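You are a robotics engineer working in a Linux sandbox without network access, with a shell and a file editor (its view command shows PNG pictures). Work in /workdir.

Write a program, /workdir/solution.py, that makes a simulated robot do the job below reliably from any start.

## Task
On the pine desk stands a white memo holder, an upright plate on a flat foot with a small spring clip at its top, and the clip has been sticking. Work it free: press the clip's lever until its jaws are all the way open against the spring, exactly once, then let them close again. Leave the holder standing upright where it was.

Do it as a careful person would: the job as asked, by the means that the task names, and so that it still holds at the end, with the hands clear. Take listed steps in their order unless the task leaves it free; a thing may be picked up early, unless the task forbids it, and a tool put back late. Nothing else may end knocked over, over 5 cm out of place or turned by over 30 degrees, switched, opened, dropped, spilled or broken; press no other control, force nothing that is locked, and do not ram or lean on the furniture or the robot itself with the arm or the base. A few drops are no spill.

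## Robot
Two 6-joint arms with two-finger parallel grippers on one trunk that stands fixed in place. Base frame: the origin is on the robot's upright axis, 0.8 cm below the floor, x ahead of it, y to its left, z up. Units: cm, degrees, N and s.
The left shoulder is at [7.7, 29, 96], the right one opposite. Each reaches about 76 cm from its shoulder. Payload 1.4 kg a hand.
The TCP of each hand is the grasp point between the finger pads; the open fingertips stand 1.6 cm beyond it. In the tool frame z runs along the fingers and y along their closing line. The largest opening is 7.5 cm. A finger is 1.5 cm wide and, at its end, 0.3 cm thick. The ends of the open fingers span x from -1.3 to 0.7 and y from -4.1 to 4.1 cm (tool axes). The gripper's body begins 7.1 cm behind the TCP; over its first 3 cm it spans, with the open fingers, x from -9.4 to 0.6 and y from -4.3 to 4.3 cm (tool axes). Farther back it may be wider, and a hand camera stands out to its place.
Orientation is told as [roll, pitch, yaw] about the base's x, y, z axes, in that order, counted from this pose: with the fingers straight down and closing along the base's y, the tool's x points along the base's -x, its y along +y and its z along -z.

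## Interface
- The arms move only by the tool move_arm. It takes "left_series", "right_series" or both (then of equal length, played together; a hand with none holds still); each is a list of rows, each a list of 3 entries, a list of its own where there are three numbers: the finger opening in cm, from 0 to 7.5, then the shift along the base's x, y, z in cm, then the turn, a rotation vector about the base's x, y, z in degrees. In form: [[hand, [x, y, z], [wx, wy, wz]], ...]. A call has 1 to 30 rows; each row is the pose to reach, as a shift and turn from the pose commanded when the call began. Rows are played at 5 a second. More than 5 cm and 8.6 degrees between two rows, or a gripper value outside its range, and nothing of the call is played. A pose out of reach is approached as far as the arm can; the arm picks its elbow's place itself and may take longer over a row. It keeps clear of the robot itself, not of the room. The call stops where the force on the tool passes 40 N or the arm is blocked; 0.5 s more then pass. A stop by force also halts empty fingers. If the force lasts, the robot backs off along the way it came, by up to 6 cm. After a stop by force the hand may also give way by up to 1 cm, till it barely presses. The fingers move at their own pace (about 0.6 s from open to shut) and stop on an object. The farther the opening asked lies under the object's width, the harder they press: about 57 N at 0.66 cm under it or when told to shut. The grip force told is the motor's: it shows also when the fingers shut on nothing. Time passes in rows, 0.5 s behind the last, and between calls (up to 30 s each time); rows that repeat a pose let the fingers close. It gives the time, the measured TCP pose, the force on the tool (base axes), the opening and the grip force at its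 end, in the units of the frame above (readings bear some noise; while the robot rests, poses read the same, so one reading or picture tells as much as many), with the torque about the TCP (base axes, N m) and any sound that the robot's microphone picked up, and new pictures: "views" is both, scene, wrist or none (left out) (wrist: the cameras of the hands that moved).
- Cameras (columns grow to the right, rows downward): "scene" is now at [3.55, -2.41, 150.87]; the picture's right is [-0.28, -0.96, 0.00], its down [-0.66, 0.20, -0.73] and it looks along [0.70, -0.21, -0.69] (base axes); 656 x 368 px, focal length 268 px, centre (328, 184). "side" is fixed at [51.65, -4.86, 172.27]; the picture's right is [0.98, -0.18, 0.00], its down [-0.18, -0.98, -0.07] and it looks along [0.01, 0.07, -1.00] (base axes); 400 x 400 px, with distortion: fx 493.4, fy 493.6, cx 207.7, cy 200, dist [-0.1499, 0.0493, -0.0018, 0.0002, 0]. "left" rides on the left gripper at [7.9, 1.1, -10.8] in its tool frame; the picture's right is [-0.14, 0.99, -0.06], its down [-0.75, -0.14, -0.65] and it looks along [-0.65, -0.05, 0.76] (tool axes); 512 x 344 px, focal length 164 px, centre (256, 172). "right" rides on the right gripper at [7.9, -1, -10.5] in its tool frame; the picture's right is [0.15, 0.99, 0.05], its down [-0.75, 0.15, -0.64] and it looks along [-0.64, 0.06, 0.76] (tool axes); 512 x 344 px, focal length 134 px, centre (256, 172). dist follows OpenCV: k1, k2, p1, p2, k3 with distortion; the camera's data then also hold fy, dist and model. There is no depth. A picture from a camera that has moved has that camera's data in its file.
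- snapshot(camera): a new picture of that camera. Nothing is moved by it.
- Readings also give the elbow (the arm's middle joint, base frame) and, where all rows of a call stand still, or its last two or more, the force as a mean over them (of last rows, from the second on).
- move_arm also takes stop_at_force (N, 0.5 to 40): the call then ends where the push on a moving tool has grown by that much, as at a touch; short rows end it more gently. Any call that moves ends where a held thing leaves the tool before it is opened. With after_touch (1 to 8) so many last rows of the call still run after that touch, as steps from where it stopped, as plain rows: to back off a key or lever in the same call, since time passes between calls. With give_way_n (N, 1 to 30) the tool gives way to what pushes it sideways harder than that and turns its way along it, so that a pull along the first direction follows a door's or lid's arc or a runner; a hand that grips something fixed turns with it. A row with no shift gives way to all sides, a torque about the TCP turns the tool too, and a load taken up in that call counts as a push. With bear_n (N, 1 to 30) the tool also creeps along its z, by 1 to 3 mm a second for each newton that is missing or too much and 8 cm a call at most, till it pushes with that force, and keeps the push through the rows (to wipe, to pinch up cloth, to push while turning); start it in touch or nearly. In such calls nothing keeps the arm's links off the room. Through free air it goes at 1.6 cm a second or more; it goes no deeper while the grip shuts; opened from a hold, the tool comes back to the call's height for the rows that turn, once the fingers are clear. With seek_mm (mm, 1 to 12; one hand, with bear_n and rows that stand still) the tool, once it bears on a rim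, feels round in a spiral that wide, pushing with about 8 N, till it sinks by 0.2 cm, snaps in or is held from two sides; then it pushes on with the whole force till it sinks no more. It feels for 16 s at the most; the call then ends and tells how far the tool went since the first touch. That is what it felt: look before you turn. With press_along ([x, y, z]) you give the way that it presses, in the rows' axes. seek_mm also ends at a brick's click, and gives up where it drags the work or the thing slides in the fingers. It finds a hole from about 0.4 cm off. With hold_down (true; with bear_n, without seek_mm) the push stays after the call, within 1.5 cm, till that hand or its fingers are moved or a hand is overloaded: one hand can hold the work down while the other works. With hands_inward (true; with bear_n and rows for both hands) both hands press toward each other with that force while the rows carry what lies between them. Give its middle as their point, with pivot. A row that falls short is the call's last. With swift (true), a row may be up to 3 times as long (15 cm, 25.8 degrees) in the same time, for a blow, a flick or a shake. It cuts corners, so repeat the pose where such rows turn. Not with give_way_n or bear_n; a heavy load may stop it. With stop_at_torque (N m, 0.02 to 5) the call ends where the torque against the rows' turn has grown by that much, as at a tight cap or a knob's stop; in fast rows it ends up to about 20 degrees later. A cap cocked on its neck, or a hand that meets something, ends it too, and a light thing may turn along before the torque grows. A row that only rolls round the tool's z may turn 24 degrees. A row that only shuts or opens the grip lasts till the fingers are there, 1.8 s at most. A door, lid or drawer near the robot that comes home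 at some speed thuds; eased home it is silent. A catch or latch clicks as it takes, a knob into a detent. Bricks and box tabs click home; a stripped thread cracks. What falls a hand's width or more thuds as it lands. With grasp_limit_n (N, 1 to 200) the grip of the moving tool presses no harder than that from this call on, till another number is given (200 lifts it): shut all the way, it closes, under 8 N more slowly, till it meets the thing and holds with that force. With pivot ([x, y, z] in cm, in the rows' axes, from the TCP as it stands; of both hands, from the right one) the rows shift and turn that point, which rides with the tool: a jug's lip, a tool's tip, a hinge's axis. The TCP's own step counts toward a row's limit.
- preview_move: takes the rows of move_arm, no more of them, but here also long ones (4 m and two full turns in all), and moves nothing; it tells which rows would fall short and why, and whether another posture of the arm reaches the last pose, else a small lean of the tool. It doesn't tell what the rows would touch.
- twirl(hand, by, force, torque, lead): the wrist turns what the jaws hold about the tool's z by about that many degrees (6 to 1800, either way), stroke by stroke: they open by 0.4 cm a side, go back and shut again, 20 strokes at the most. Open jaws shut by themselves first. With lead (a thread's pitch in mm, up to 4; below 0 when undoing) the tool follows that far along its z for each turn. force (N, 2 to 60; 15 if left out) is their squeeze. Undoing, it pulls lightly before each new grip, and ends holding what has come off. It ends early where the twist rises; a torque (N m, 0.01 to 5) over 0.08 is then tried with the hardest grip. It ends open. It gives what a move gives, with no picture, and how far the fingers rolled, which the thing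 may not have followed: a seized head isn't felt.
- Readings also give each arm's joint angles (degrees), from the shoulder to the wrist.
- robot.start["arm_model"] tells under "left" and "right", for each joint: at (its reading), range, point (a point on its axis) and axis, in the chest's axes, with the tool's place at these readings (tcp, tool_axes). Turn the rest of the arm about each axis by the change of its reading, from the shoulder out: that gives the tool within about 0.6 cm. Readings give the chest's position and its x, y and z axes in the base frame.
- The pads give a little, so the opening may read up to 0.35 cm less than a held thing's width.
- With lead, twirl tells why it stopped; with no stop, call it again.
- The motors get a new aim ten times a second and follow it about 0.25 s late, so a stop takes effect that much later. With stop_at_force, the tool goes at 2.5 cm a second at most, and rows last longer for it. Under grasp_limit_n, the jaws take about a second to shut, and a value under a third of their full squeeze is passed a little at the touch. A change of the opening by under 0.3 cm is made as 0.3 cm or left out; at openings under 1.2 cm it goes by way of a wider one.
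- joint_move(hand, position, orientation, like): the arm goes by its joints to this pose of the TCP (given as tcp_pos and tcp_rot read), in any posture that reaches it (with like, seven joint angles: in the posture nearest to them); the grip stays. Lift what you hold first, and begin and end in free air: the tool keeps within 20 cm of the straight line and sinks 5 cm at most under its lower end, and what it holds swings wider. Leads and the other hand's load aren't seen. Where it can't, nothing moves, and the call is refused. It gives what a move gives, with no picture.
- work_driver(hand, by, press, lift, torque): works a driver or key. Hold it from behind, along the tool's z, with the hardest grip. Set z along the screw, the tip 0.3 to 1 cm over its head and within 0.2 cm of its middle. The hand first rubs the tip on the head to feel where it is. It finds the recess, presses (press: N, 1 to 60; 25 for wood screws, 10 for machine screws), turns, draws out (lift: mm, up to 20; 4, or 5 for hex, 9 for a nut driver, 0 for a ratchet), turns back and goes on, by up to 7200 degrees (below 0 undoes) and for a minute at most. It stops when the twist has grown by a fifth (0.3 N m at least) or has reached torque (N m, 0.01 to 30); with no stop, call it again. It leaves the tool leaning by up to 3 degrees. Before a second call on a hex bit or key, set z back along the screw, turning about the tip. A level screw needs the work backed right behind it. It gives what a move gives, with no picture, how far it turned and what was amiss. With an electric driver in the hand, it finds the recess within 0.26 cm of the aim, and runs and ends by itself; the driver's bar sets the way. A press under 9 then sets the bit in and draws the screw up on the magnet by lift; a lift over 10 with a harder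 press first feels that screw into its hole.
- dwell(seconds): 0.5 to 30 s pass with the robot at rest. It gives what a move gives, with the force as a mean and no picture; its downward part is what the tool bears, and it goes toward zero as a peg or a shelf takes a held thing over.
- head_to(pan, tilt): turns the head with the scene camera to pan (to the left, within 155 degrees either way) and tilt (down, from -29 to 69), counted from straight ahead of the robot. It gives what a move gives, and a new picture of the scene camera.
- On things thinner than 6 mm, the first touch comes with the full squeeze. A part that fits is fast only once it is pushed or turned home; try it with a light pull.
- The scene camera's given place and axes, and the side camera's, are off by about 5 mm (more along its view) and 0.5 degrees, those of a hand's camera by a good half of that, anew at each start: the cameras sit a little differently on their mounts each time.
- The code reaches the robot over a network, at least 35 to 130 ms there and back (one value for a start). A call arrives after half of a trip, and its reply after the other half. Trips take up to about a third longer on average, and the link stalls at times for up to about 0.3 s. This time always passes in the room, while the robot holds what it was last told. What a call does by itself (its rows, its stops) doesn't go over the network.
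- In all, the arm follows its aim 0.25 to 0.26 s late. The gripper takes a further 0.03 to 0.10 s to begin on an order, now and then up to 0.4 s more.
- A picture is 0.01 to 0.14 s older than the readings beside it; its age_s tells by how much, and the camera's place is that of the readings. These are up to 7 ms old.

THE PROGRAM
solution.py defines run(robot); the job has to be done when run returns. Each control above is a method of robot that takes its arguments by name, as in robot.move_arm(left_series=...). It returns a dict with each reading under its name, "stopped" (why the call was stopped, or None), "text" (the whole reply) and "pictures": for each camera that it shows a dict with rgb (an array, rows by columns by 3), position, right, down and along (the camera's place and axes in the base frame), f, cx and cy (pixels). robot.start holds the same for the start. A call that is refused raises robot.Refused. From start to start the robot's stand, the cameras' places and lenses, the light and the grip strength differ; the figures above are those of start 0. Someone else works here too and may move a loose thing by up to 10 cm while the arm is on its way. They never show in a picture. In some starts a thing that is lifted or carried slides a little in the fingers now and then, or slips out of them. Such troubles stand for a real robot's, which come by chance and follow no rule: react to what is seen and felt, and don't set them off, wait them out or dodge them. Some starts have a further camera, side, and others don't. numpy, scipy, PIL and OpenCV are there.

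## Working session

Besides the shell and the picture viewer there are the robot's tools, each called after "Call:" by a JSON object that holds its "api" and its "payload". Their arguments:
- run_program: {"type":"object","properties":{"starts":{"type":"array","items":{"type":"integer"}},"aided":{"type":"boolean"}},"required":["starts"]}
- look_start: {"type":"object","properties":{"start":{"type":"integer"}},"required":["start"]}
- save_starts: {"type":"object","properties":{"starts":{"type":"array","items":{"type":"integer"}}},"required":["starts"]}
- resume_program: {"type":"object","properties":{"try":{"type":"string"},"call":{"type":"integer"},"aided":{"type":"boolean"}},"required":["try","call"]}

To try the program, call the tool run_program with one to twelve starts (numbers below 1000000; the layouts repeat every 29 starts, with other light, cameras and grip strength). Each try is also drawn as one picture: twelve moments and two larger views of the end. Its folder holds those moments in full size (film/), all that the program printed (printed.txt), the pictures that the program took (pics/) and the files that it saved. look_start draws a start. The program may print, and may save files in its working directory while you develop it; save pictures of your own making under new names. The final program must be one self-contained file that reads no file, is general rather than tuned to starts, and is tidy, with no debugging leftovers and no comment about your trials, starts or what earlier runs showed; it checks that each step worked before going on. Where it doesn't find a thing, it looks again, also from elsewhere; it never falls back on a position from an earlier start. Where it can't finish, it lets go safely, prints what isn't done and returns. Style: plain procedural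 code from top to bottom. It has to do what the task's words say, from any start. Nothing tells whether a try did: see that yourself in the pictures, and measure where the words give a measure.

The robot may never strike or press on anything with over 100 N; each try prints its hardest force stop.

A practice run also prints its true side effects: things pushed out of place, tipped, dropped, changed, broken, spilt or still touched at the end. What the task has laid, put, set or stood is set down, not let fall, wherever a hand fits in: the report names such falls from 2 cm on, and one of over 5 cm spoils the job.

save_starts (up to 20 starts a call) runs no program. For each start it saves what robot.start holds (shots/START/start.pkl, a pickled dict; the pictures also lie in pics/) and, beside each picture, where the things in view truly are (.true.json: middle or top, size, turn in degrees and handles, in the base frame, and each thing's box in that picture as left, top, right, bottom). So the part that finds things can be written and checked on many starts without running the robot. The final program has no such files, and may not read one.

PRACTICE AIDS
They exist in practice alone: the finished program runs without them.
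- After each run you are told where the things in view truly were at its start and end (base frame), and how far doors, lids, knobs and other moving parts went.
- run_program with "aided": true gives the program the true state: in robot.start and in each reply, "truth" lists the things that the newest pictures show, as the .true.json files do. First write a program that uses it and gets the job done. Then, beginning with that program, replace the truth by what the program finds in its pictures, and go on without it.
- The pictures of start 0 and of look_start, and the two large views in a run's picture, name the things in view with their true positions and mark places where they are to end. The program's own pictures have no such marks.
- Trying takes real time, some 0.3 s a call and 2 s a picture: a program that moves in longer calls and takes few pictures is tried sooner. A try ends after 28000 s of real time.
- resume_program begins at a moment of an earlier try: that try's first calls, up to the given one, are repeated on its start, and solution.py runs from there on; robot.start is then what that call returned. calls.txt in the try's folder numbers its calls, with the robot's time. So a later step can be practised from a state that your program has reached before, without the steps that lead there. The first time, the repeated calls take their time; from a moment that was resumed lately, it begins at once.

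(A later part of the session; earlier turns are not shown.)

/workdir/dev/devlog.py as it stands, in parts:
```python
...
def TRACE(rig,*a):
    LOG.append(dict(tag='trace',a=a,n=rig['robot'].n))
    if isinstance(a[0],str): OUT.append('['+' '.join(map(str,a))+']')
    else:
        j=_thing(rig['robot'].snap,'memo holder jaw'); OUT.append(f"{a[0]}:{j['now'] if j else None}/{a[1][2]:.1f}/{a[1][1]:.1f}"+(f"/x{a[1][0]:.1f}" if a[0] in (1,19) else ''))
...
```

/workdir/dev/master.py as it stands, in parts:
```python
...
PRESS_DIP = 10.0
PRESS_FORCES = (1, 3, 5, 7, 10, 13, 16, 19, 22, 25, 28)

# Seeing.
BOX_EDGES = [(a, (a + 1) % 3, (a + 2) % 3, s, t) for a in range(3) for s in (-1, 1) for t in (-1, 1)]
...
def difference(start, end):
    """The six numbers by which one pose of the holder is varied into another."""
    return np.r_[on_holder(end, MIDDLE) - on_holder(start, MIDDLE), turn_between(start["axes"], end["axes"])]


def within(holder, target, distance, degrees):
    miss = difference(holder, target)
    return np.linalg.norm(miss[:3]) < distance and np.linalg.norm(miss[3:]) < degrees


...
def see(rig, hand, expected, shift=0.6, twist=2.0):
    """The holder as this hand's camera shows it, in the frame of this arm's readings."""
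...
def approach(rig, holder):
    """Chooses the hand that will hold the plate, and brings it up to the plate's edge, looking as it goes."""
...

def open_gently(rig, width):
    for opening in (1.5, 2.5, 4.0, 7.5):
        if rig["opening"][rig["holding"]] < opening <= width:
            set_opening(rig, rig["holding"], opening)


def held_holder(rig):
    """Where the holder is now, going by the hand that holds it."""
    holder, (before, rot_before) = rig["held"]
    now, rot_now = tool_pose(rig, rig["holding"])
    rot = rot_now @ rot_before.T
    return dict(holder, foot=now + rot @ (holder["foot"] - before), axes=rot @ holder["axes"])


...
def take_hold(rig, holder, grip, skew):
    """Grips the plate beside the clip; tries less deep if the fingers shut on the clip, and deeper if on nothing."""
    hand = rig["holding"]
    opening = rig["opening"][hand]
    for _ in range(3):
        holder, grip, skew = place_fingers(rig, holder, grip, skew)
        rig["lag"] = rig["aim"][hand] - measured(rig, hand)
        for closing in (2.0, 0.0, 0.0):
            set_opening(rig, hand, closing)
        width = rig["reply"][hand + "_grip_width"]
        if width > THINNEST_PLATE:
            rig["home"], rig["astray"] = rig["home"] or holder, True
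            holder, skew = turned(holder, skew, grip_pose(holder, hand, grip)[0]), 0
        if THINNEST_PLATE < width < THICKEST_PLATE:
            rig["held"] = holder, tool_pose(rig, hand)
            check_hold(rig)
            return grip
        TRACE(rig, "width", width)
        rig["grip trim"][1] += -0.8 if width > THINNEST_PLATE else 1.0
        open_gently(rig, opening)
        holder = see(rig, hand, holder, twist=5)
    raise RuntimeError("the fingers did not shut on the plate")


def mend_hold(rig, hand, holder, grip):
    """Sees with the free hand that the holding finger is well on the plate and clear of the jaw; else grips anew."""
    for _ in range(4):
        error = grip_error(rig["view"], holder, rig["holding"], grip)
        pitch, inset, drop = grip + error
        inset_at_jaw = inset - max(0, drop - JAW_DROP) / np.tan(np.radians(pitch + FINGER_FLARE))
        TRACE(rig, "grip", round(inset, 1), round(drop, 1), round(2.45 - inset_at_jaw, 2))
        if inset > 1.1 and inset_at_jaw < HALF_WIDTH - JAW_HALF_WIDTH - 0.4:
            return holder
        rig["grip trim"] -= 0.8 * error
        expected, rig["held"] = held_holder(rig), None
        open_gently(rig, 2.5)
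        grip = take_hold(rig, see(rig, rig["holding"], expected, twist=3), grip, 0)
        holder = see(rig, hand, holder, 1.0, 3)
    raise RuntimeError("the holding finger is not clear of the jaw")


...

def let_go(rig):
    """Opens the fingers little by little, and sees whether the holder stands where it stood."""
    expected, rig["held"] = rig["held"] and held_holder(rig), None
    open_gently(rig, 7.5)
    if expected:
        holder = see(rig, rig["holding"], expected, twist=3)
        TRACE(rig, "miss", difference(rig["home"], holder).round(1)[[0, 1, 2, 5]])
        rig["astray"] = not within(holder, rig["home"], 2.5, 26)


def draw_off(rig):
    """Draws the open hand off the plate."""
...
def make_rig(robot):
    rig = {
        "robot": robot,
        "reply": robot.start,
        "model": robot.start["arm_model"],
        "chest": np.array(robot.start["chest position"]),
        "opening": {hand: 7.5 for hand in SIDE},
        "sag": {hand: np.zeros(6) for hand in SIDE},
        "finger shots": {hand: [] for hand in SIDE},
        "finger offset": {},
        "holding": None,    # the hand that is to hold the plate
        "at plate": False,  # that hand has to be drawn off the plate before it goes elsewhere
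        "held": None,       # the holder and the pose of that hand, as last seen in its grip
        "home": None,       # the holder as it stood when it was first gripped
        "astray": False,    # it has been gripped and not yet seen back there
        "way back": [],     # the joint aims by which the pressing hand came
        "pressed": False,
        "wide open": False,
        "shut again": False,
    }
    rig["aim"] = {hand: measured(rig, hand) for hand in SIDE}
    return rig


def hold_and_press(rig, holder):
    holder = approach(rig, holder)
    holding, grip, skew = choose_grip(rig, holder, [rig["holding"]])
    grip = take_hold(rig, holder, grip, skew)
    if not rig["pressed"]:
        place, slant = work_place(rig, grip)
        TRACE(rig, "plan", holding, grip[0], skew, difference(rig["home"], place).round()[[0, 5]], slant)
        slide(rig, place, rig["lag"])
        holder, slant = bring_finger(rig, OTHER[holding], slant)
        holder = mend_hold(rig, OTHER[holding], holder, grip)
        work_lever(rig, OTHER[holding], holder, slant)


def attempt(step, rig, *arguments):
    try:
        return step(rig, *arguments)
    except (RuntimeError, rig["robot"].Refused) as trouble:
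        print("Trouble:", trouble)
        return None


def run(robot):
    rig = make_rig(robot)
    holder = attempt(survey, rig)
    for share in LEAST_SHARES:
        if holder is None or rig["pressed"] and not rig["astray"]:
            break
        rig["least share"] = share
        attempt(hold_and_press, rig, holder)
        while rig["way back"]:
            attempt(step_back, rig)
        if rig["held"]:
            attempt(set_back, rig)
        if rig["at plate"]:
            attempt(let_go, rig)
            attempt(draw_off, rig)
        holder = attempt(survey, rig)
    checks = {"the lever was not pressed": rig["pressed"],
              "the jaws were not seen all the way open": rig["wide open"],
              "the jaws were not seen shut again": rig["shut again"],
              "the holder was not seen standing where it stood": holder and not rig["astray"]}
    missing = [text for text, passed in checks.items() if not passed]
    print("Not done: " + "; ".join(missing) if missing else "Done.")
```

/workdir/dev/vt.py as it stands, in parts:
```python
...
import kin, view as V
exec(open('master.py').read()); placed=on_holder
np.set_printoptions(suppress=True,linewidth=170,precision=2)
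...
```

Call:
{"api": "run_program", "payload": {"starts": [29012,58053,87101,116229,145319,174380,203568,232632,261842,291077]}}

```text
start 29012: the program ran to its end; ended at 155 s after 100 calls; force stops 0; side effects: none; picture: runs/026_start29012/film.png
truly, at the start (base frame, cm): memo holder jaw middle [69.2, 2.3, 87.9], turned to -0.0 degrees (shut 0.0, open 25.0); blue phone stand back rest middle [58.0, -28.0, 79.6], turned to 27.0 degrees (shut 10.0, open 84.0); blue phone stand middle [58.0, -28.0, 75.5], turned -103.0 degrees; mouse middle [50.5, -40.6, 77.0], turned -114.0 degrees; mouse pad middle [49.8, -39.9, 75.1], turned -139.0 degrees; mouse left button middle [53.6, -40.8, 77.9], slid to -0.0 (shut 0.0, open 0.2); pine desk right first drawer middle [38.5, -35.2, 63.8], slid to 0.0 (shut 0.0, open 40.0); mouse right button middle [52.7, -42.8, 77.9], slid to -0.0 (shut 0.0, open 0.2); address book middle [35.6, -50.9, 75.5], turned -134.0 degrees
truly, at the end (base frame, cm): memo holder jaw middle [69.4, 2.7, 87.9], turned to -0.0 degrees (shut 0.0, open 25.0); blue phone stand back rest middle [58.0, -28.0, 79.6], turned to 27.0 degrees (shut 10.0, open 84.0); mouse middle [50.5, -40.6, 77.0], turned -114.0 degrees; mouse left button middle [53.6, -40.8, 77.9], slid to -0.0 (shut 0.0, open 0.2); mouse pad middle [49.8, -39.9, 75.1], turned -139.0 degrees; mouse right button middle [52.7, -42.8, 77.9], slid to -0.0 (shut 0.0, open 0.2); blue phone stand middle [58.0, -28.0, 75.5], turned -103.0 degrees; address book middle [35.6, -50.9, 75.5], turned -134.0 degrees; answering machine page key middle [64.3, -36.6, 78.4], slid to -0.0 (shut 0.0, open 0.2); answering machine erase key middle [66.5, -35.2, 78.4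], slid to -0.0 (shut 0.0, open 0.2); cordless phone middle [69.7, -40.5, 83.9], turned -149.0 degrees; pine desk right first drawer middle [38.5, -35.2, 63.8], slid to 0.0 (shut 0.0, open 40.0); answering machine play key middle [68.8, -33.9, 78.4], slid to -0.0 (shut 0.0, open 0.2); keyboard number pad three key middle [69.7, -25.5, 76.9], slid to -0.0 (shut 0.0, open 0.3); answering machine middle [68.4, -38.3, 77.9], turned -149.0 degrees; keyboard number pad six key middle [71.0, -26.9, 76.9], slid to -0.0 (shut 0.0, open 0.3)
truly, parts that move: memo holder jaw turns from 0 (shut) to 25 (open) degrees: -0 at the start, -0 to 25 on the way, -0 at the end; blue phone stand back rest turns from 10 (shut) to 84 (open) degrees: 27 at the start, 27 to 27 on the way, 27 at the end; mouse left button slides from 0 (shut) to 2 (open) mm: -0 at the start, -0 to -0 on the way, -0 at the end; pine desk right first drawer slides from 0 (shut) to 400 (open) mm: 0 at the start, 0 to 0 on the way, 0 at the end; mouse right button slides from 0 (shut) to 2 (open) mm: -0 at the start, -0 to -0 on the way, -0 at the end; answering machine page key slides from 0 (shut) to 2 (open) mm: -0 at the start, -0 to -0 on the way, -0 at the end; answering machine erase key slides from 0 (shut) to 2 (open) mm: -0 at the start, -0 to -0 on the way, -0 at the end; answering machine play key slides from 0 (shut) to 2 (open) mm: -0 at the start, -0 to -0 on the way, -0 at the end
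Done.

start 58053: the program ran to its end; ended at 142 s after 95 calls; force stops 0; side effects: none; picture: runs/026_start58053/film.png
truly, at the start (base frame, cm): memo holder jaw middle [71.8, 6.9, 89.4], turned to -0.0 degrees (shut 0.0, open 25.0); blue phone stand back rest middle [63.9, -22.3, 79.4], turned to 27.0 degrees (shut 10.0, open 84.0); mouse middle [54.8, -34.9, 76.9], turned -131.0 degrees; mouse pad middle [54.3, -33.9, 75.0], turned -156.0 degrees; mouse left button middle [57.6, -35.9, 77.8], slid to -0.0 (shut 0.0, open 0.2); mouse right button middle [56.2, -37.6, 77.8], slid to -0.0 (shut 0.0, open 0.2); blue phone stand middle [64.0, -22.3, 75.4], turned -156.0 degrees; pine desk right first drawer middle [45.2, -32.5, 63.7], slid to 0.0 (shut 0.0, open 40.0)
truly, at the end (base frame, cm): memo holder jaw middle [71.2, 6.5, 89.4], turned to -0.0 degrees (shut 0.0, open 25.0); mouse middle [54.8, -34.9, 76.9], turned -131.0 degrees; mouse right button middle [56.2, -37.6, 77.8], slid to -0.0 (shut 0.0, open 0.2); mouse pad middle [54.3, -33.9, 75.0], turned -156.0 degrees; mouse left button middle [57.6, -35.9, 77.8], slid to -0.0 (shut 0.0, open 0.2); blue phone stand back rest middle [63.9, -22.3, 79.4], turned to 27.0 degrees (shut 10.0, open 84.0); address book middle [44.1, -48.5, 75.3], turned -128.0 degrees; blue phone stand middle [64.0, -22.3, 75.4], turned -156.0 degrees; pine desk right first drawer middle [45.2, -32.5, 63.7], slid to 0.0 (shut 0.0, open 40.0); answering machine page key middle [71.0, -31.1, 78.3], slid to -0.0 (shut 0.0, open 0.2); memo pad middle [53.9, -55.9, 77.4], turned -139.0 degrees; cordless phone end key middle [75.3, -34.2, 85.6], slid to -0.0 (shut 0.0, open 0.1); postcard box middle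 [53.9, -55.5, 75.9], turned -129.0 degrees; answering machine erase key middle [73.1, -29.5, 78.3], slid to -0.0 (shut 0.0, open 0.2); cordless phone middle [76.8, -34.4, 83.8], turned -143.0 degrees; answering machine play key middle [75.1, -27.9, 78.3], slid to -0.0 (shut 0.0, open 0.2)
truly, parts that move: memo holder jaw turns from 0 (shut) to 25 (open) degrees: -0 at the start, -0 to 25 on the way, -0 at the end; blue phone stand back rest turns from 10 (shut) to 84 (open) degrees: 27 at the start, 27 to 27 on the way, 27 at the end; mouse left button slides from 0 (shut) to 2 (open) mm: -0 at the start, -0 to -0 on the way, -0 at the end; mouse right button slides from 0 (shut) to 2 (open) mm: -0 at the start, -0 to -0 on the way, -0 at the end; pine desk right first drawer slides from 0 (shut) to 400 (open) mm: 0 at the start, 0 to 0 on the way, 0 at the end; answering machine page key slides from 0 (shut) to 2 (open) mm: -0 at the start, -0 to -0 on the way, -0 at the end; cordless phone end key slides from 0 (shut) to 1 (open) mm: -0 at the start, -0 to -0 on the way, -0 at the end; answering machine erase key slides from 0 (shut) to 2 (open) mm: -0 at the start, -0 to -0 on the way, -0 at the end
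Done.

start 87101: the program ran to its end; ended at 148 s after 100 calls; force stops 0; side effects: none; picture: runs/026_start87101/film.png
truly, at the start (base frame, cm): memo holder jaw middle [75.2, -1.6, 87.7], turned to -0.0 degrees (shut 0.0, open 25.0); mouse middle [53.7, -42.4, 76.7], turned -105.0 degrees; mouse pad middle [52.9, -41.7, 74.8], turned -130.0 degrees; mouse left button middle [56.7, -42.0, 77.7], slid to -0.0 (shut 0.0, open 0.2); blue phone stand back rest middle [66.2, -31.3, 79.4], turned to 27.0 degrees (shut 10.0, open 84.0); mouse right button middle [56.2, -44.2, 77.7], slid to -0.0 (shut 0.0, open 0.2)
truly, at the end (base frame, cm): memo holder jaw middle [74.3, -1.6, 87.7], turned to -0.0 degrees (shut 0.0, open 25.0); mouse middle [53.7, -42.4, 76.7], turned -105.0 degrees; mouse left button middle [56.7, -42.0, 77.7], slid to -0.0 (shut 0.0, open 0.2); mouse pad middle [52.9, -41.7, 74.8], turned -130.0 degrees; mouse right button middle [56.2, -44.2, 77.7], slid to -0.0 (shut 0.0, open 0.2); blue phone stand back rest middle [66.2, -31.3, 79.4], turned to 27.0 degrees (shut 10.0, open 84.0); blue phone stand middle [66.2, -31.3, 75.3], turned -154.0 degrees; address book middle [42.8, -55.0, 75.2], turned -132.0 degrees; pine desk right first drawer middle [45.2, -39.2, 63.6], slid to 0.0 (shut 0.0, open 40.0); answering machine page key middle [71.0, -39.9, 78.1], slid to -0.0 (shut 0.0, open 0.2); answering machine erase key middle [73.2, -38.5, 78.1], slid to -0.0 (shut 0.0, open 0.2); answering machine play key middle [75.4, -37.0, 78.1], slid to -0.0 (shut 0.0, open 0.2); keyboard number pad three key middle [76.1, -28.6, 76.6], slid to -0.0 (shut 0.0, open 0.3); cordless phone middle [76.6, -43.7, 83.6],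 turned -147.0 degrees
truly, parts that move: memo holder jaw turns from 0 (shut) to 25 (open) degrees: -0 at the start, -0 to 25 on the way, -0 at the end; mouse left button slides from 0 (shut) to 2 (open) mm: -0 at the start, -0 to -0 on the way, -0 at the end; blue phone stand back rest turns from 10 (shut) to 84 (open) degrees: 27 at the start, 27 to 27 on the way, 27 at the end; mouse right button slides from 0 (shut) to 2 (open) mm: -0 at the start, -0 to -0 on the way, -0 at the end; pine desk right first drawer slides from 0 (shut) to 400 (open) mm: 0 at the start, 0 to 0 on the way, 0 at the end; answering machine page key slides from 0 (shut) to 2 (open) mm: -0 at the start, -0 to -0 on the way, -0 at the end; answering machine erase key slides from 0 (shut) to 2 (open) mm: -0 at the start, -0 to -0 on the way, -0 at the end; answering machine play key slides from 0 (shut) to 2 (open) mm: -0 at the start, -0 to -0 on the way, -0 at the end
Done.

start 116229: the program ran to its end; ended at 136 s after 89 calls; force stops 0; side effects: none; picture: runs/026_start116229/film.png
truly, at the start (base frame, cm): memo holder jaw middle [72.9, -4.4, 89.8], turned to -0.0 degrees (shut 0.0, open 25.0); blue phone stand back rest middle [63.1, -32.7, 80.9], turned to 27.0 degrees (shut 10.0, open 84.0); mouse middle [50.6, -44.3, 78.0], turned -113.0 degrees; mouse pad middle [49.9, -43.5, 76.1], turned -138.0 degrees; mouse left button middle [53.6, -44.4, 79.0], slid to -0.0 (shut 0.0, open 0.2); blue phone stand middle [63.1, -32.7, 76.6], turned -141.0 degrees
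truly, at the end (base frame, cm): memo holder jaw middle [72.3, -5.3, 89.8], turned to -0.0 degrees (shut 0.0, open 25.0); mouse middle [50.6, -44.3, 78.0], turned -113.0 degrees; mouse left button middle [53.6, -44.4, 79.0], slid to -0.0 (shut 0.0, open 0.2); mouse pad middle [49.9, -43.5, 76.1], turned -138.0 degrees; blue phone stand back rest middle [63.1, -32.7, 80.9], turned to 27.0 degrees (shut 10.0, open 84.0); mouse right button middle [52.8, -46.4, 79.0], slid to -0.0 (shut 0.0, open 0.2); blue phone stand middle [63.1, -32.7, 76.6], turned -141.0 degrees; address book middle [39.2, -55.7, 76.5], turned -134.0 degrees; pine desk right first drawer middle [42.0, -39.9, 64.9], slid to 0.0 (shut 0.0, open 40.0); answering machine page key middle [67.8, -41.3, 79.4], slid to -0.0 (shut 0.0, open 0.2); cordless phone end key middle [71.7, -44.9, 86.7], slid to -0.0 (shut 0.0, open 0.1); answering machine erase key middle [70.1, -40.0, 79.4], slid to -0.0 (shut 0.0, open 0.2); cordless phone three key middle [71.5, -45.0, 84.7], slid to -0.0 (shut 0.0, open 0.1); cordless phone call key middle [73.6, -43.7, 86.7], slid to -0.0 (shut 0.0, open 0.1); cordless phone six key middle [71.5, -45.0, 83.4], slid to -0.0 (shut 0.0, open 0.1); cordless phone two key middle [72.7, -44.3, 84.7], slid to -0.0 (shut 0.0, open 0.1)
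truly, parts that move: memo holder jaw turns from 0 (shut) to 25 (open) degrees: -0 at the start, -0 to 25 on the way, -0 at the end; blue phone stand back rest turns from 10 (shut) to 84 (open) degrees: 27 at the start, 27 to 27 on the way, 27 at the end; mouse left button slides from 0 (shut) to 2 (open) mm: -0 at the start, -0 to -0 on the way, -0 at the end; mouse right button slides from 0 (shut) to 2 (open) mm: -0 at the start, -0 to -0 on the way, -0 at the end; pine desk right first drawer slides from 0 (shut) to 400 (open) mm: 0 at the start, 0 to 0 on the way, 0 at the end; answering machine page key slides from 0 (shut) to 2 (open) mm: -0 at the start, -0 to -0 on the way, -0 at the end; answering machine erase key slides from 0 (shut) to 2 (open) mm: -0 at the start, -0 to -0 on the way, -0 at the end; cordless phone end key slides from 0 (shut) to 1 (open) mm: -0 at the start, -0 to -0 on the way, -0 at the end
Done.

start 145319: the program ran to its end; ended at 119 s after 81 calls; force stops 0; side effects: none; picture: runs/026_start145319/film.png
truly, at the start (base frame, cm): memo holder jaw middle [64.4, -0.8, 89.1], turned to -0.0 degrees (shut 0.0, open 25.0); blue phone stand back rest middle [54.4, -28.3, 80.6], turned to 27.0 degrees (shut 10.0, open 84.0); blue phone stand middle [54.4, -28.4, 76.4], turned -157.0 degrees; mouse middle [46.4, -42.5, 77.8], turned -126.0 degrees; mouse pad middle [45.9, -41.6, 75.9], turned -151.0 degrees; memo holder middle [65.1, -0.2, 82.4], turned -50.0 degrees; pine desk right first drawer middle [35.4, -36.7, 64.7], slid to 0.0 (shut 0.0, open 40.0); address book middle [33.0, -52.5, 76.4], turned -132.0 degrees
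truly, at the end (base frame, cm): memo holder jaw middle [64.4, -0.8, 89.1], turned to -0.0 degrees (shut 0.0, open 25.0); blue phone stand back rest middle [54.4, -28.3, 80.6], turned to 27.0 degrees (shut 10.0, open 84.0); mouse middle [46.4, -42.5, 77.8], turned -126.0 degrees; blue phone stand middle [54.4, -28.4, 76.4], turned -157.0 degrees; mouse left button middle [49.3, -43.3, 78.8], slid to -0.0 (shut 0.0, open 0.2); mouse pad middle [45.9, -41.6, 75.9], turned -151.0 degrees; mouse right button middle [48.0, -45.0, 78.8], slid to -0.0 (shut 0.0, open 0.2); answering machine page key middle [61.3, -37.3, 79.3], slid to -0.0 (shut 0.0, open 0.2); cordless phone end key middle [65.3, -40.8, 86.6], slid to -0.0 (shut 0.0, open 0.1); answering machine erase key middle [63.4, -35.9, 79.3], slid to -0.0 (shut 0.0, open 0.2); cordless phone call key middle [67.1, -39.6, 86.6], slid to -0.0 (shut 0.0, open 0.1); answering machine play key middle [65.6, -34.5, 79.3], slid to -0.0 (shut 0.0, open 0.2); cordless phone middle [66.8, -41.1, 84.8], turned -147.0 degrees; address book middle [33.0, -52.5, 76.4], turned -132.0 degrees; keyboard number pad six key middle [67.6, -27.5, 77.8], slid to -0.0 (shut 0.0, open 0.3); pine desk right first drawer middle [35.4, -36.7, 64.7], slid to 0.0 (shut 0.0, open 40.0)
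truly, parts that move: memo holder jaw turns from 0 (shut) to 25 (open) degrees: -0 at the start, -0 to 25 on the way, -0 at the end; blue phone stand back rest turns from 10 (shut) to 84 (open) degrees: 27 at the start, 27 to 27 on the way, 27 at the end; pine desk right first drawer slides from 0 (shut) to 400 (open) mm: 0 at the start, 0 to 0 on the way, 0 at the end; cordless phone end key slides from 0 (shut) to 1 (open) mm: -0 at the start, -0 to -0 on the way, -0 at the end; cordless phone call key slides from 0 (shut) to 1 (open) mm: -0 at the start, -0 to -0 on the way, -0 at the end; answering machine play key slides from 0 (shut) to 2 (open) mm: -0 at the start, -0 to -0 on the way, -0 at the end; keyboard number pad six key slides from 0 (shut) to 3 (open) mm: -0 at the start, -0 to -0 on the way, -0 at the end; keyboard number pad nine key slides from 0 (shut) to 3 (open) mm: -0 at the start, -0 to -0 on the way, -0 at the end
Done.

start 174380: the program ran to its end; ended at 123 s after 85 calls; force stops 0; side effects: none; picture: runs/026_start174380/film.png
truly, at the start (base frame, cm): memo holder jaw middle [66.7, 10.7, 88.5], turned to -0.0 degrees (shut 0.0, open 25.0); blue phone stand back rest middle [60.3, -21.4, 80.1], turned to 27.0 degrees (shut 10.0, open 84.0); mouse middle [49.6, -33.4, 77.3], turned -127.0 degrees; mouse pad middle [49.1, -32.5, 75.5], turned -152.0 degrees; blue phone stand middle [60.2, -21.4, 76.0], turned 160.0 degrees; mouse left button middle [52.6, -34.2, 78.3], slid to -0.0 (shut 0.0, open 0.2); memo holder middle [67.5, 10.9, 81.9], turned -79.0 degrees
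truly, at the end (base frame, cm): memo holder jaw middle [66.4, 10.5, 88.5], turned to -0.0 degrees (shut 0.0, open 25.0); mouse middle [49.6, -33.4, 77.3], turned -127.0 degrees; mouse right button middle [51.2, -36.0, 78.3], slid to -0.0 (shut 0.0, open 0.2); mouse left button middle [52.6, -34.2, 78.3], slid to -0.0 (shut 0.0, open 0.2); mouse pad middle [49.1, -32.5, 75.5], turned -152.0 degrees; blue phone stand back rest middle [60.3, -21.4, 80.1], turned to 27.0 degrees (shut 10.0, open 84.0); address book middle [40.1, -45.4, 75.9], turned -128.0 degrees; blue phone stand middle [60.2, -21.4, 76.0], turned 160.0 degrees; answering machine page key middle [67.2, -28.4, 78.8], slid to -0.0 (shut 0.0, open 0.2); memo pad middle [49.7, -52.9, 77.9], turned -139.0 degrees; pine desk right first drawer middle [41.4, -29.5, 64.2], slid to 0.0 (shut 0.0, open 40.0); postcard box middle [49.8, -52.6, 76.4], turned -129.0 degrees; answering machine erase key middle [69.3, -26.8, 78.8], slid to -0.0 (shut 0.0, open 0.2); memo holder middle [67.3, 10.6, 81.9], turned -79.0 degrees; cordless phone middle [73.0, -31.8, 84.3], turned -143.0 degrees; puzzle pad middle [70.4, -42.5, 83.8], turned -148.0 degrees
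truly, parts that move: memo holder jaw turns from 0 (shut) to 25 (open) degrees: -0 at the start, -0 to 25 on the way, -0 at the end; blue phone stand back rest turns from 10 (shut) to 84 (open) degrees: 27 at the start, 27 to 27 on the way, 27 at the end; mouse left button slides from 0 (shut) to 2 (open) mm: -0 at the start, -0 to -0 on the way, -0 at the end; mouse right button slides from 0 (shut) to 2 (open) mm: -0 at the start, -0 to -0 on the way, -0 at the end; answering machine page key slides from 0 (shut) to 2 (open) mm: -0 at the start, -0 to -0 on the way, -0 at the end; pine desk right first drawer slides from 0 (shut) to 400 (open) mm: 0 at the start, 0 to 0 on the way, 0 at the end; answering machine erase key slides from 0 (shut) to 2 (open) mm: -0 at the start, -0 to -0 on the way, -0 at the end; keyboard space key slides from 0 (shut) to 3 (open) mm: -0 at the start, -0 to -0 on the way, -0 at the end
Done.

start 203568: the program ran to its end; ended at 215 s after 139 calls; force stops 0; side effects: none; picture: runs/026_start203568/film.png
truly, at the start (base frame, cm): memo holder jaw middle [63.1, -2.8, 88.5], turned to -0.0 degrees (shut 0.0, open 25.0); blue phone stand back rest middle [54.2, -30.6, 79.4], turned to 27.0 degrees (shut 10.0, open 84.0); blue phone stand middle [54.2, -30.7, 75.4], turned -174.0 degrees; mouse middle [41.4, -43.9, 76.8], turned -154.0 degrees; mouse pad middle [41.4, -42.9, 74.9], turned -179.0 degrees; mouse left button middle [43.6, -46.0, 77.8], slid to -0.0 (shut 0.0, open 0.2); mouse right button middle [41.6, -46.9, 77.8], slid to -0.0 (shut 0.0, open 0.2); memo holder middle [64.0, -2.9, 81.6], turned -99.0 degrees; pine desk right first drawer middle [33.8, -38.8, 63.7], slid to 0.0 (shut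 0.0, open 40.0); answering machine page key middle [59.6, -40.5, 78.2], slid to -0.0 (shut 0.0, open 0.2); keyboard number pad three key middle [65.2, -29.5, 76.7], slid to -0.0 (shut 0.0, open 0.3); keyboard number pad zero key middle [66.9, -25.6, 76.7], slid to -0.0 (shut 0.0, open 0.3)
truly, at the end (base frame, cm): memo holder jaw middle [62.5, -2.8, 88.5], turned to -0.0 degrees (shut 0.0, open 25.0); blue phone stand back rest middle [54.2, -30.6, 79.4], turned to 27.0 degrees (shut 10.0, open 84.0); mouse middle [41.4, -43.9, 76.8], turned -154.0 degrees; blue phone stand middle [54.2, -30.7, 75.4], turned -174.0 degrees; mouse left button middle [43.6, -46.0, 77.8], slid to -0.0 (shut 0.0, open 0.2); mouse pad middle [41.4, -42.9, 74.9], turned -179.0 degrees; mouse right button middle [41.6, -46.9, 77.8], slid to -0.0 (shut 0.0, open 0.2); answering machine page key middle [59.6, -40.5, 78.2], slid to -0.0 (shut 0.0, open 0.2); cordless phone end key middle [63.5, -44.2, 85.5], slid to -0.0 (shut 0.0, open 0.1); answering machine erase key middle [61.9, -39.2, 78.2], slid to -0.0 (shut 0.0, open 0.2); cordless phone call key middle [65.4, -43.0, 85.5], slid to -0.0 (shut 0.0, open 0.1); answering machine play key middle [64.1, -37.9, 78.2], slid to -0.0 (shut 0.0, open 0.2); keyboard number pad three key middle [65.2, -29.5, 76.7], slid to -0.0 (shut 0.0, open 0.3); cordless phone middle [65.0, -44.6, 83.7], turned -150.0 degrees; keyboard number pad two key middle [66.6, -28.3, 76.7], slid to -0.0 (shut 0.0, open 0.3); keyboard number pad six key middle [66.4, -31.0, 76.7], slid to -0.0 (shut 0.0, open 0.3)
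truly, parts that move: memo holder jaw turns from 0 (shut) to 25 (open) degrees: -0 at the start, -0 to 25 on the way, -0 at the end; blue phone stand back rest turns from 10 (shut) to 84 (open) degrees: 27 at the start, 27 to 27 on the way, 27 at the end; mouse left button slides from 0 (shut) to 2 (open) mm: -0 at the start, -0 to -0 on the way, -0 at the end; mouse right button slides from 0 (shut) to 2 (open) mm: -0 at the start, -0 to -0 on the way, -0 at the end; pine desk right first drawer slides from 0 (shut) to 400 (open) mm: 0 at the start, 0 to 0 on the way, 0 at the end; answering machine page key slides from 0 (shut) to 2 (open) mm: -0 at the start, -0 to -0 on the way, -0 at the end; keyboard number pad three key slides from 0 (shut) to 3 (open) mm: -0 at the start, -0 to -0 on the way, -0 at the end; keyboard number pad zero key slides from 0 (shut) to 3 (open) mm: -0 at the start, -0 to -0 on the way, -0 at the end
Trouble: the right hand does not see the holder where it should be
Trouble: the right hand does not see the holder where it should be
Done.

start 232632: the program ran to its end; ended at 151 s after 96 calls; force stops 0; side effects: none; picture: runs/026_start232632/film.png
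truly, at the start (base frame, cm): memo holder jaw middle [68.6, 13.8, 88.6], turned to -0.0 degrees (shut 0.0, open 25.0); mouse middle [51.9, -28.1, 76.6], turned -92.0 degrees; mouse pad middle [51.0, -27.6, 74.7], turned -117.0 degrees; blue phone stand back rest middle [63.1, -16.5, 79.5], turned to 27.0 degrees (shut 10.0, open 84.0); memo holder middle [68.4, 14.7, 81.5], turned 14.0 degrees
truly, at the end (base frame, cm): memo holder jaw middle [68.4, 14.1, 88.6], turned to -0.0 degrees (shut 0.0, open 25.0); mouse middle [51.9, -28.1, 76.6], turned -92.0 degrees; mouse left button middle [54.8, -27.1, 77.6], slid to -0.0 (shut 0.0, open 0.2); mouse right button middle [54.7, -29.3, 77.6], slid to -0.0 (shut 0.0, open 0.2); mouse pad middle [51.0, -27.6, 74.7], turned -117.0 degrees; address book middle [43.3, -43.9, 75.1], turned -124.0 degrees; blue phone stand back rest middle [63.1, -16.5, 79.5], turned to 27.0 degrees (shut 10.0, open 84.0); blue phone stand middle [63.2, -16.5, 75.2], turned -137.0 degrees; memo pad middle [53.6, -50.7, 77.1], turned -135.0 degrees; pine desk right first drawer middle [43.5, -27.9, 63.4], slid to 0.0 (shut 0.0, open 40.0); postcard box middle [53.6, -50.3, 75.6], turned -125.0 degrees; answering machine page key middle [69.1, -24.8, 78.0], slid to -0.0 (shut 0.0, open 0.2); cordless phone end key middle [73.6, -27.7, 85.3], slid to -0.0 (shut 0.0, open 0.1); memo holder middle [68.2, 15.0, 81.5], turned 12.0 degrees; answering machine erase key middle [71.1, -23.1, 78.0], slid to -0.0 (shut 0.0, open 0.2); cordless phone call key middle [75.3, -26.2, 85.3], slid to -0.0 (shut 0.0, open 0.1)
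truly, parts that move: memo holder jaw turns from 0 (shut) to 25 (open) degrees: -0 at the start, -0 to 25 on the way, -0 at the end; blue phone stand back rest turns from 10 (shut) to 84 (open) degrees: 27 at the start, 27 to 27 on the way, 27 at the end; pine desk right first drawer slides from 0 (shut) to 400 (open) mm: 0 at the start, 0 to 0 on the way, 0 at the end; answering machine page key slides from 0 (shut) to 2 (open) mm: -0 at the start, -0 to -0 on the way, -0 at the end; cordless phone end key slides from 0 (shut) to 1 (open) mm: -0 at the start, -0 to -0 on the way, -0 at the end; answering machine erase key slides from 0 (shut) to 2 (open) mm: -0 at the start, -0 to -0 on the way, -0 at the end; cordless phone call key slides from 0 (shut) to 1 (open) mm: -0 at the start, -0 to -0 on the way, -0 at the end; keyboard down key slides from 0 (shut) to 3 (open) mm: -0 at the start, -0 to -0 on the way, -0 at the end
Done.

start 261842: the program ran to its end; ended at 127 s after 78 calls; force stops 0; side effects: none; picture: runs/026_start261842/film.png
truly, at the start (base frame, cm): memo holder jaw middle [69.0, 1.1, 89.5], turned to -0.0 degrees (shut 0.0, open 25.0); blue phone stand back rest middle [59.7, -26.7, 79.9], turned to 27.0 degrees (shut 10.0, open 84.0)
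truly, at the end (base frame, cm): memo holder jaw middle [69.3, 1.9, 89.5], turned to -0.0 degrees (shut 0.0, open 25.0); blue phone stand back rest middle [59.7, -26.7, 79.9], turned to 27.0 degrees (shut 10.0, open 84.0); mouse middle [53.4, -40.9, 77.1], turned -109.0 degrees; mouse left button middle [56.5, -40.8, 78.1], slid to -0.0 (shut 0.0, open 0.2); mouse pad middle [52.7, -40.2, 75.2], turned -134.0 degrees; mouse right button middle [55.7, -42.9, 78.1], slid to -0.0 (shut 0.0, open 0.2); blue phone stand middle [59.8, -26.8, 75.7], turned -131.0 degrees; address book middle [39.4, -52.4, 75.6], turned -129.0 degrees; answering machine page key middle [66.8, -35.7, 78.5], slid to -0.0 (shut 0.0, open 0.2); pine desk right first drawer middle [41.0, -36.5, 63.9], slid to 0.0 (shut 0.0, open 40.0); answering machine erase key middle [68.9, -34.2, 78.5], slid to -0.0 (shut 0.0, open 0.2); answering machine play key middle [71.0, -32.7, 78.5], slid to -0.0 (shut 0.0, open 0.2); cordless phone middle [72.6, -39.2, 84.0], turned -144.0 degrees; keyboard number pad three key middle [71.3, -24.2, 77.0], slid to -0.0 (shut 0.0, open 0.3); keyboard number pad six key middle [72.6, -25.6, 77.0], slid to -0.0 (shut 0.0, open 0.3); answering machine middle [71.0, -37.1, 78.0], turned -144.0 degrees
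truly, parts that move: memo holder jaw turns from 0 (shut) to 25 (open) degrees: -0 at the start, -0 to 25 on the way, -0 at the end; blue phone stand back rest turns from 10 (shut) to 84 (open) degrees: 27 at the start, 27 to 27 on the way, 27 at the end; answering machine page key slides from 0 (shut) to 2 (open) mm: -0 at the start, -0 to -0 on the way, -0 at the end; pine desk right first drawer slides from 0 (shut) to 400 (open) mm: 0 at the start, 0 to 0 on the way, 0 at the end; answering machine erase key slides from 0 (shut) to 2 (open) mm: -0 at the start, -0 to -0 on the way, -0 at the end; answering machine play key slides from 0 (shut) to 2 (open) mm: -0 at the start, -0 to -0 on the way, -0 at the end; keyboard number pad three key slides from 0 (shut) to 3 (open) mm: -0 at the start, -0 to -0 on the way, -0 at the end; keyboard number pad six key slides from 0 (shut) to 3 (open) mm: -0 at the start, -0 to -0 on the way, -0 at the end
Done.

start 291077: the program ran to its end; ended at 134 s after 85 calls; force stops 0; side effects: none; picture: runs/026_start291077/film.png
truly, at the start (base frame, cm): memo holder jaw middle [70.0, 10.4, 87.2], turned to -0.0 degrees (shut 0.0, open 25.0); blue phone stand back rest middle [63.0, -20.1, 78.7], turned to 27.0 degrees (shut 10.0, open 84.0)
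truly, at the end (base frame, cm): memo holder jaw middle [70.5, 11.4, 87.2], turned to -0.0 degrees (shut 0.0, open 25.0); mouse middle [56.6, -34.8, 76.2], turned -119.0 degrees; mouse pad middle [56.1, -34.0, 74.3], turned -144.0 degrees; mouse right button middle [58.5, -37.1, 77.1], slid to -0.0 (shut 0.0, open 0.2); mouse left button middle [59.6, -35.2, 77.1], slid to -0.0 (shut 0.0, open 0.2); address book middle [44.7, -46.9, 74.7], turned -124.0 degrees; blue phone stand back rest middle [63.0, -20.1, 78.7], turned to 27.0 degrees (shut 10.0, open 84.0); blue phone stand middle [63.0, -20.1, 74.7], turned -94.0 degrees; pine desk right first drawer middle [44.9, -30.9, 63.0], slid to 0.0 (shut 0.0, open 40.0); answering machine page key middle [70.6, -27.9, 77.6], slid to -0.0 (shut 0.0, open 0.2); memo pad middle [54.9, -53.7, 76.9], turned -135.0 degrees; cordless phone end key middle [75.0, -30.8, 84.9], slid to -0.0 (shut 0.0, open 0.1); postcard box middle [55.0, -53.3, 75.2], turned -125.0 degrees; answering machine erase key middle [72.5, -26.2, 77.6], slid to -0.0 (shut 0.0, open 0.2); cordless phone call key middle [76.7, -29.3, 84.9], slid to -0.0 (shut 0.0, open 0.1); memo holder middle [70.2, 12.2, 80.6], turned 21.0 degrees
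truly, parts that move: memo holder jaw turns from 0 (shut) to 25 (open) degrees: -0 at the start, -0 to 25 on the way, -0 at the end; blue phone stand back rest turns from 10 (shut) to 84 (open) degrees: 27 at the start, 27 to 27 on the way, 27 at the end; mouse left button slides from 0 (shut) to 2 (open) mm: -0 at the start, -0 to -0 on the way, -0 at the end; pine desk right first drawer slides from 0 (shut) to 400 (open) mm: 0 at the start, 0 to 0 on the way, 0 at the end; answering machine page key slides from 0 (shut) to 2 (open) mm: -0 at the start, -0 to -0 on the way, -0 at the end; cordless phone end key slides from 0 (shut) to 1 (open) mm: -0 at the start, -0 to -0 on the way, -0 at the end; answering machine erase key slides from 0 (shut) to 2 (open) mm: -0 at the start, -0 to -0 on the way, -0 at the end; cordless phone call key slides from 0 (shut) to 1 (open) mm: -0 at the start, -0 to -0 on the way, -0 at the end
Done.
```

```bash
cd /workdir/runs/026_start203568 && ls . pics | head -70 | tr '\n' ' '; echo; cut -c1-70 calls.txt | awk '{printf "%s | ", $0} NR%4==0 {print ""}' | head -40; cp /workdir/solution.py /workdir/dev/solution_v026.py
```

```text
.: calls.txt film film.png pics printed.txt solution.py  pics: 000_left.json 000_left.png 000_right.json 000_right.png 000_scene.json 000_scene.png 000_side.json 000_side.png 002_scene.json 002_scene.png 004_right.json 004_right.png 007_right.json 007_right.png 011_right.json 011_right.png 013_right.json 013_right.png 014_right.json 014_right.png 017_right.json 017_right.png 022_right.json 022_right.png 026_right.json 026_right.png 031_right.json 031_right.png 033_right.json 033_right.png 036_left.json 036_left.png 038_left.json 038_left.png 042_left.json 042_left.png 044_left.json 044_left.png 048_left.json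 048_left.png 050_left.json 050_left.png 053_left.json 053_left.png 055_left.json 055_left.png 059_left.json 059_left.png 061_left.json 061_left.png 064_left.json 064_left.png 066_left.json 066_left.png 069_left.json 069_left.png 072_left.json 072_left.png 076_left.json 076_left.png 079_left.json 
1 2.7 s move_arm | 2 2.8 s snapshot | 3 6.0 s move_arm | 4 6.1 s snapshot | 
5 7.9 s move_arm | 6 8.0 s snapshot | 7 11.3 s move_arm | 8 13.2 s move_arm | 
9 13.2 s snapshot | 10 15.1 s move_arm | 11 15.2 s snapshot | 12 15.8 s snapshot | 
13 19.9 s move_arm | 14 19.9 s snapshot | 15 23.5 s move_arm | 16 25.0 s move_arm | 
17 26.6 s move_arm | 18 26.7 s snapshot | 19 29.3 s move_arm | 20 30.7 s move_arm | 
21 30.8 s snapshot | 22 33.9 s move_arm | 23 35.5 s move_arm | 24 36.9 s move_arm | 
25 37.0 s snapshot | 26 39.9 s move_arm | 27 40.0 s snapshot | 28 43.2 s move_arm | 
29 43.3 s snapshot | 30 45.1 s move_arm | 31 45.2 s snapshot | 32 50.4 s move_arm | 
33 52.2 s move_arm | 34 52.3 s snapshot | 35 54.1 s move_arm | 36 54.3 s snapshot | 
37 56.9 s move_arm | 38 58.3 s move_arm | 39 58.4 s snapshot | 40 61.7 s move_arm | 
41 61.8 s snapshot | 42 64.2 s move_arm | 43 64.3 s snapshot | 44 66.4 s move_arm | 
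45 66.5 s snapshot | 46 67.9 s move_arm | 47 69.7 s move_arm | 48 69.8 s snapshot | 
49 72.4 s move_arm | 50 72.5 s snapshot | 51 75.2 s move_arm | 52 75.3 s snapshot | 
53 78.0 s move_arm | 54 78.1 s snapshot | 55 80.9 s move_arm | 56 81.0 s snapshot | 
57 81.7 s preview_move | 58 83.9 s move_arm | 59 84.0 s snapshot | 60 84.8 s preview_move | 
61 87.0 s move_arm | 62 87.1 s snapshot | 63 87.8 s preview_move | 64 90.0 s move_arm | 
65 90.1 s snapshot | 66 97.4 s move_arm | 67 97.5 s snapshot | 68 99.3 s move_arm | 
69 100.7 s move_arm | 70 105.5 s move_arm | 71 105.7 s snapshot | 72 107.7 s move_arm | 
73 107.8 s snapshot | 74 111.4 s move_arm | 75 113.0 s move_arm | 76 114.6 s move_arm | 
77 116.4 s move_arm | 78 116.5 s snapshot | 79 122.6 s move_arm | 80 123.8 s move_arm | 
81 123.9 s snapshot | 82 126.9 s move_arm | 83 127.0 s snapshot | 84 129.0 s move_arm | 
85 129.1 s snapshot | 86 132.7 s move_arm | 87 134.7 s move_arm | 88 134.8 s snapshot | 
89 136.6 s move_arm | 90 136.7 s snapshot | 91 137.4 s snapshot | 92 141.3 s move_arm | 
93 141.4 s snapshot | 94 145.0 s move_arm | 95 145.1 s snapshot | 96 151.0 s move_arm | 
97 152.3 s move_arm | 98 152.4 s snapshot | 99 155.3 s move_arm | 100 155.4 s snapshot | 
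101 157.2 s move_arm | 102 157.3 s snapshot | 103 160.9 s move_arm | 104 162.8 s move_arm | 
105 162.8 s snapshot | 106 164.7 s move_arm | 107 164.8 s snapshot | 108 165.4 s snapshot | 
109 169.4 s move_arm | 110 169.5 s snapshot | 111 173.0 s move_arm | 112 174.5 s move_arm | 
113 175.9 s move_arm | 114 176.0 s snapshot | 115 178.6 s move_arm | 116 180.0 s move_arm | 
117 180.1 s snapshot | 118 182.6 s move_arm | 119 184.2 s move_arm | 120 184.3 s snapshot | 
121 187.3 s move_arm | 122 188.9 s move_arm | 123 190.3 s move_arm | 124 190.4 s snapshot | 
125 191.7 s snapshot | 126 194.3 s move_arm | 127 194.4 s snapshot | 128 196.8 s move_arm | 
129 196.8 s snapshot | 130 199.2 s move_arm | 131 199.3 s snapshot | 132 201.9 s move_arm | 
133 203.6 s move_arm | 134 205.2 s move_arm | 135 206.8 s move_arm | 136 206.9 s snapshot | 
137 213.2 s move_arm | 138 214.4 s move_arm | 139 214.5 s snapshot | 
```

View /workdir/runs/026_start203568/film.png

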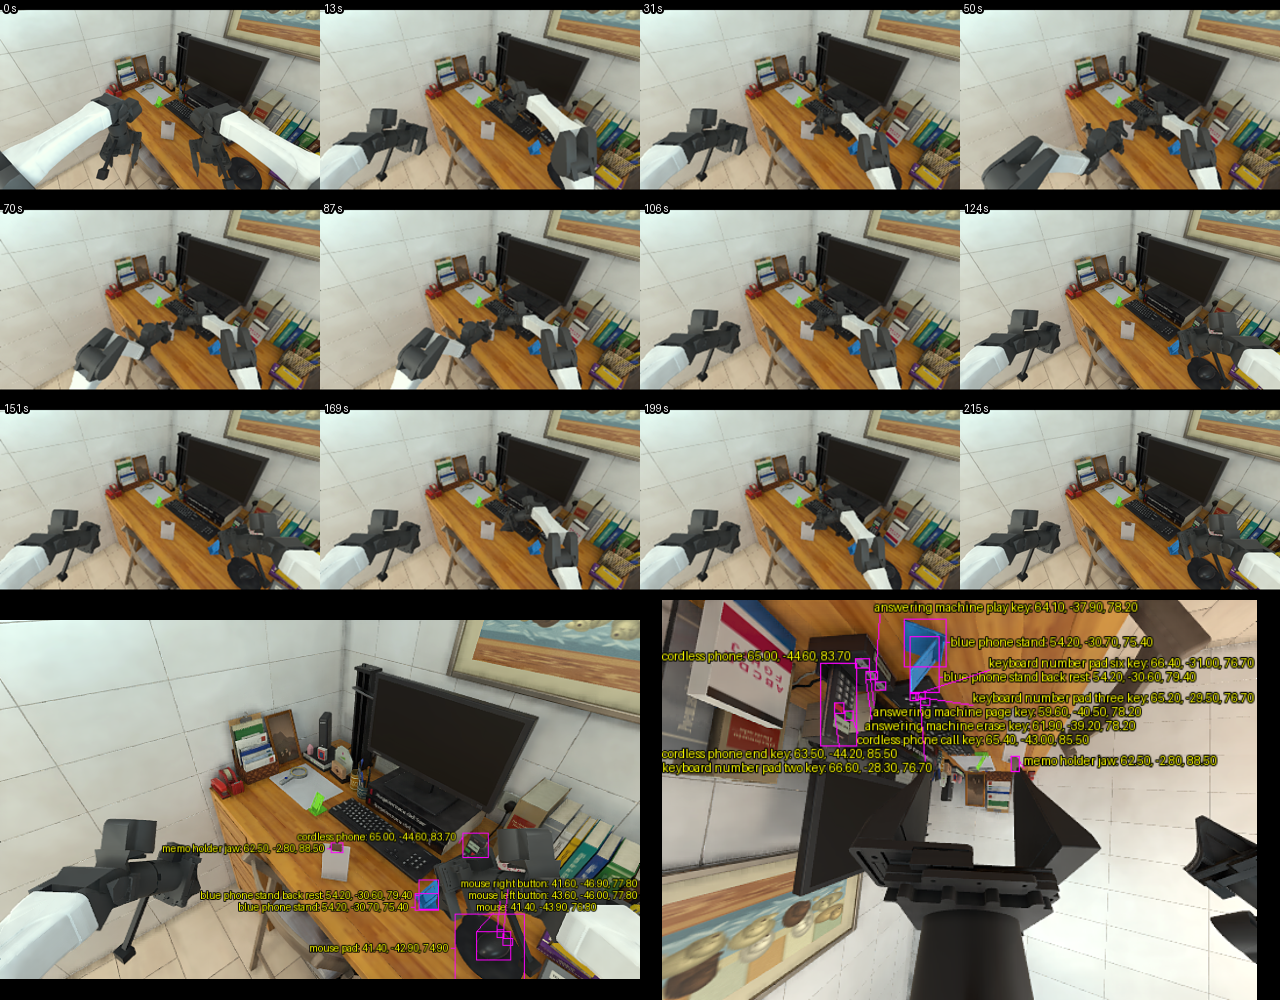

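```bash
cd /workdir/dev && cp master.py master_v2.py && python - <<'E'
s=open('master.py').read()
def rep(a,b):
    global s
    assert s.count(a)==1,a
    s=s.replace(a,b)
rep('''            rig["home"], rig["astray"] = rig["home"] or holder, True
''','''            rig["home"] = rig["home"] or holder
''')
rep('''def let_go(rig):
    """Opens the fingers little by little, and sees whether the holder stands where it stood."""
    expected, rig["held"] = rig["held"] and held_holder(rig), None
    open_gently(rig, 7.5)
    if expected:
        holder = see(rig, rig["holding"], expected, twist=3)
        TRACE(rig, "miss", difference(rig["home"], holder).round(1)[[0, 1, 2, 5]])
        rig["astray"] = not within(holder, rig["home"], 2.5, 26)


''','')
rep('''def open_gently(rig, width):
    for opening''','''def let_go(rig, width):
    """Opens the holding fingers little by little."""
    rig["held"] = None
    for opening''')
rep('''        open_gently(rig, opening)
''','''        let_go(rig, opening)
''')
rep('''        expected, rig["held"] = held_holder(rig), None
        open_gently(rig, 2.5)
''','''        expected = held_holder(rig)
        let_go(rig, 2.5)
''')
rep('''        "home": None,       # the holder as it stood when it was first gripped
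        "astray": False,    # it has been gripped and not yet seen back there
''','''        "home": None,       # the holder as that hand saw it stand when it first gripped it
        "home afar": None,  # the same as the head's camera saw it
''')
rep('''def hold_and_press(rig, holder):
    holder = approach(rig, holder)
''','''def hold_and_press(rig, surveyed):
    """Takes hold of the plate and presses the lever; once that is done, takes hold only if the holder is astray."""
    holder = approach(rig, surveyed)
    if rig["home"] is None:
        rig["home afar"] = surveyed
    elif rig["pressed"] and within(holder, rig["home"], *AT_HOME):
        rig["home afar"] = surveyed
        return
''')
rep('''PRESS_FORCES = (1, 3, 5, 7, 10, 13, 16, 19, 22, 25, 28)
''','''PRESS_FORCES = (1, 3, 5, 7, 10, 13, 16, 19, 22, 25, 28)
AT_HOME = (2.3, 26.0)                                                # by how much the holder may end shifted and turned
''')
rep('''        if holder is None or rig["pressed"] and not rig["astray"]:
''','''        if holder is None or rig["pressed"] and stands_at_home(rig, holder):
''')
rep('''            attempt(let_go, rig)
''','''            attempt(let_go, rig, 7.5)
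''')
rep('''holder and not rig["astray"]}''','''stands_at_home(rig, holder)}''')
rep('''def attempt(step, rig, *arguments):''','''def stands_at_home(rig, surveyed):
    return surveyed is not None and (rig["home"] is None or within(surveyed, rig["home afar"], *AT_HOME))


def attempt(step, rig, *arguments):''')
open('master.py','w').write(s)
E
grep -n "astray\|open_gently" master.py; awk 'length>120' master.py; cat master.py devlog.py > ../solution.py; python mock.py 17 | cut -c1-200
```

```text
943:    """Takes hold of the plate and presses the lever; once that is done, takes hold only if the holder is astray."""
Not done: the jaws were not seen all the way open
[off [ 0. -0. -0.]] [plan right 20.0 0 [ 0. -5.] 30] [finger [ 0. -0. -0.] 30] [grip 2.5 3.2 1.01] 1:-0.0/5.8/0.0/x-0.2 3:-0.0/17.3/0.0 5:-0.0/27.8/0.0 7:-0.0/36.9/0.0 10:-0.0/47.8/0.0 13:-0.0/51.0/0.
ok 17 73 calls 363 rows
```

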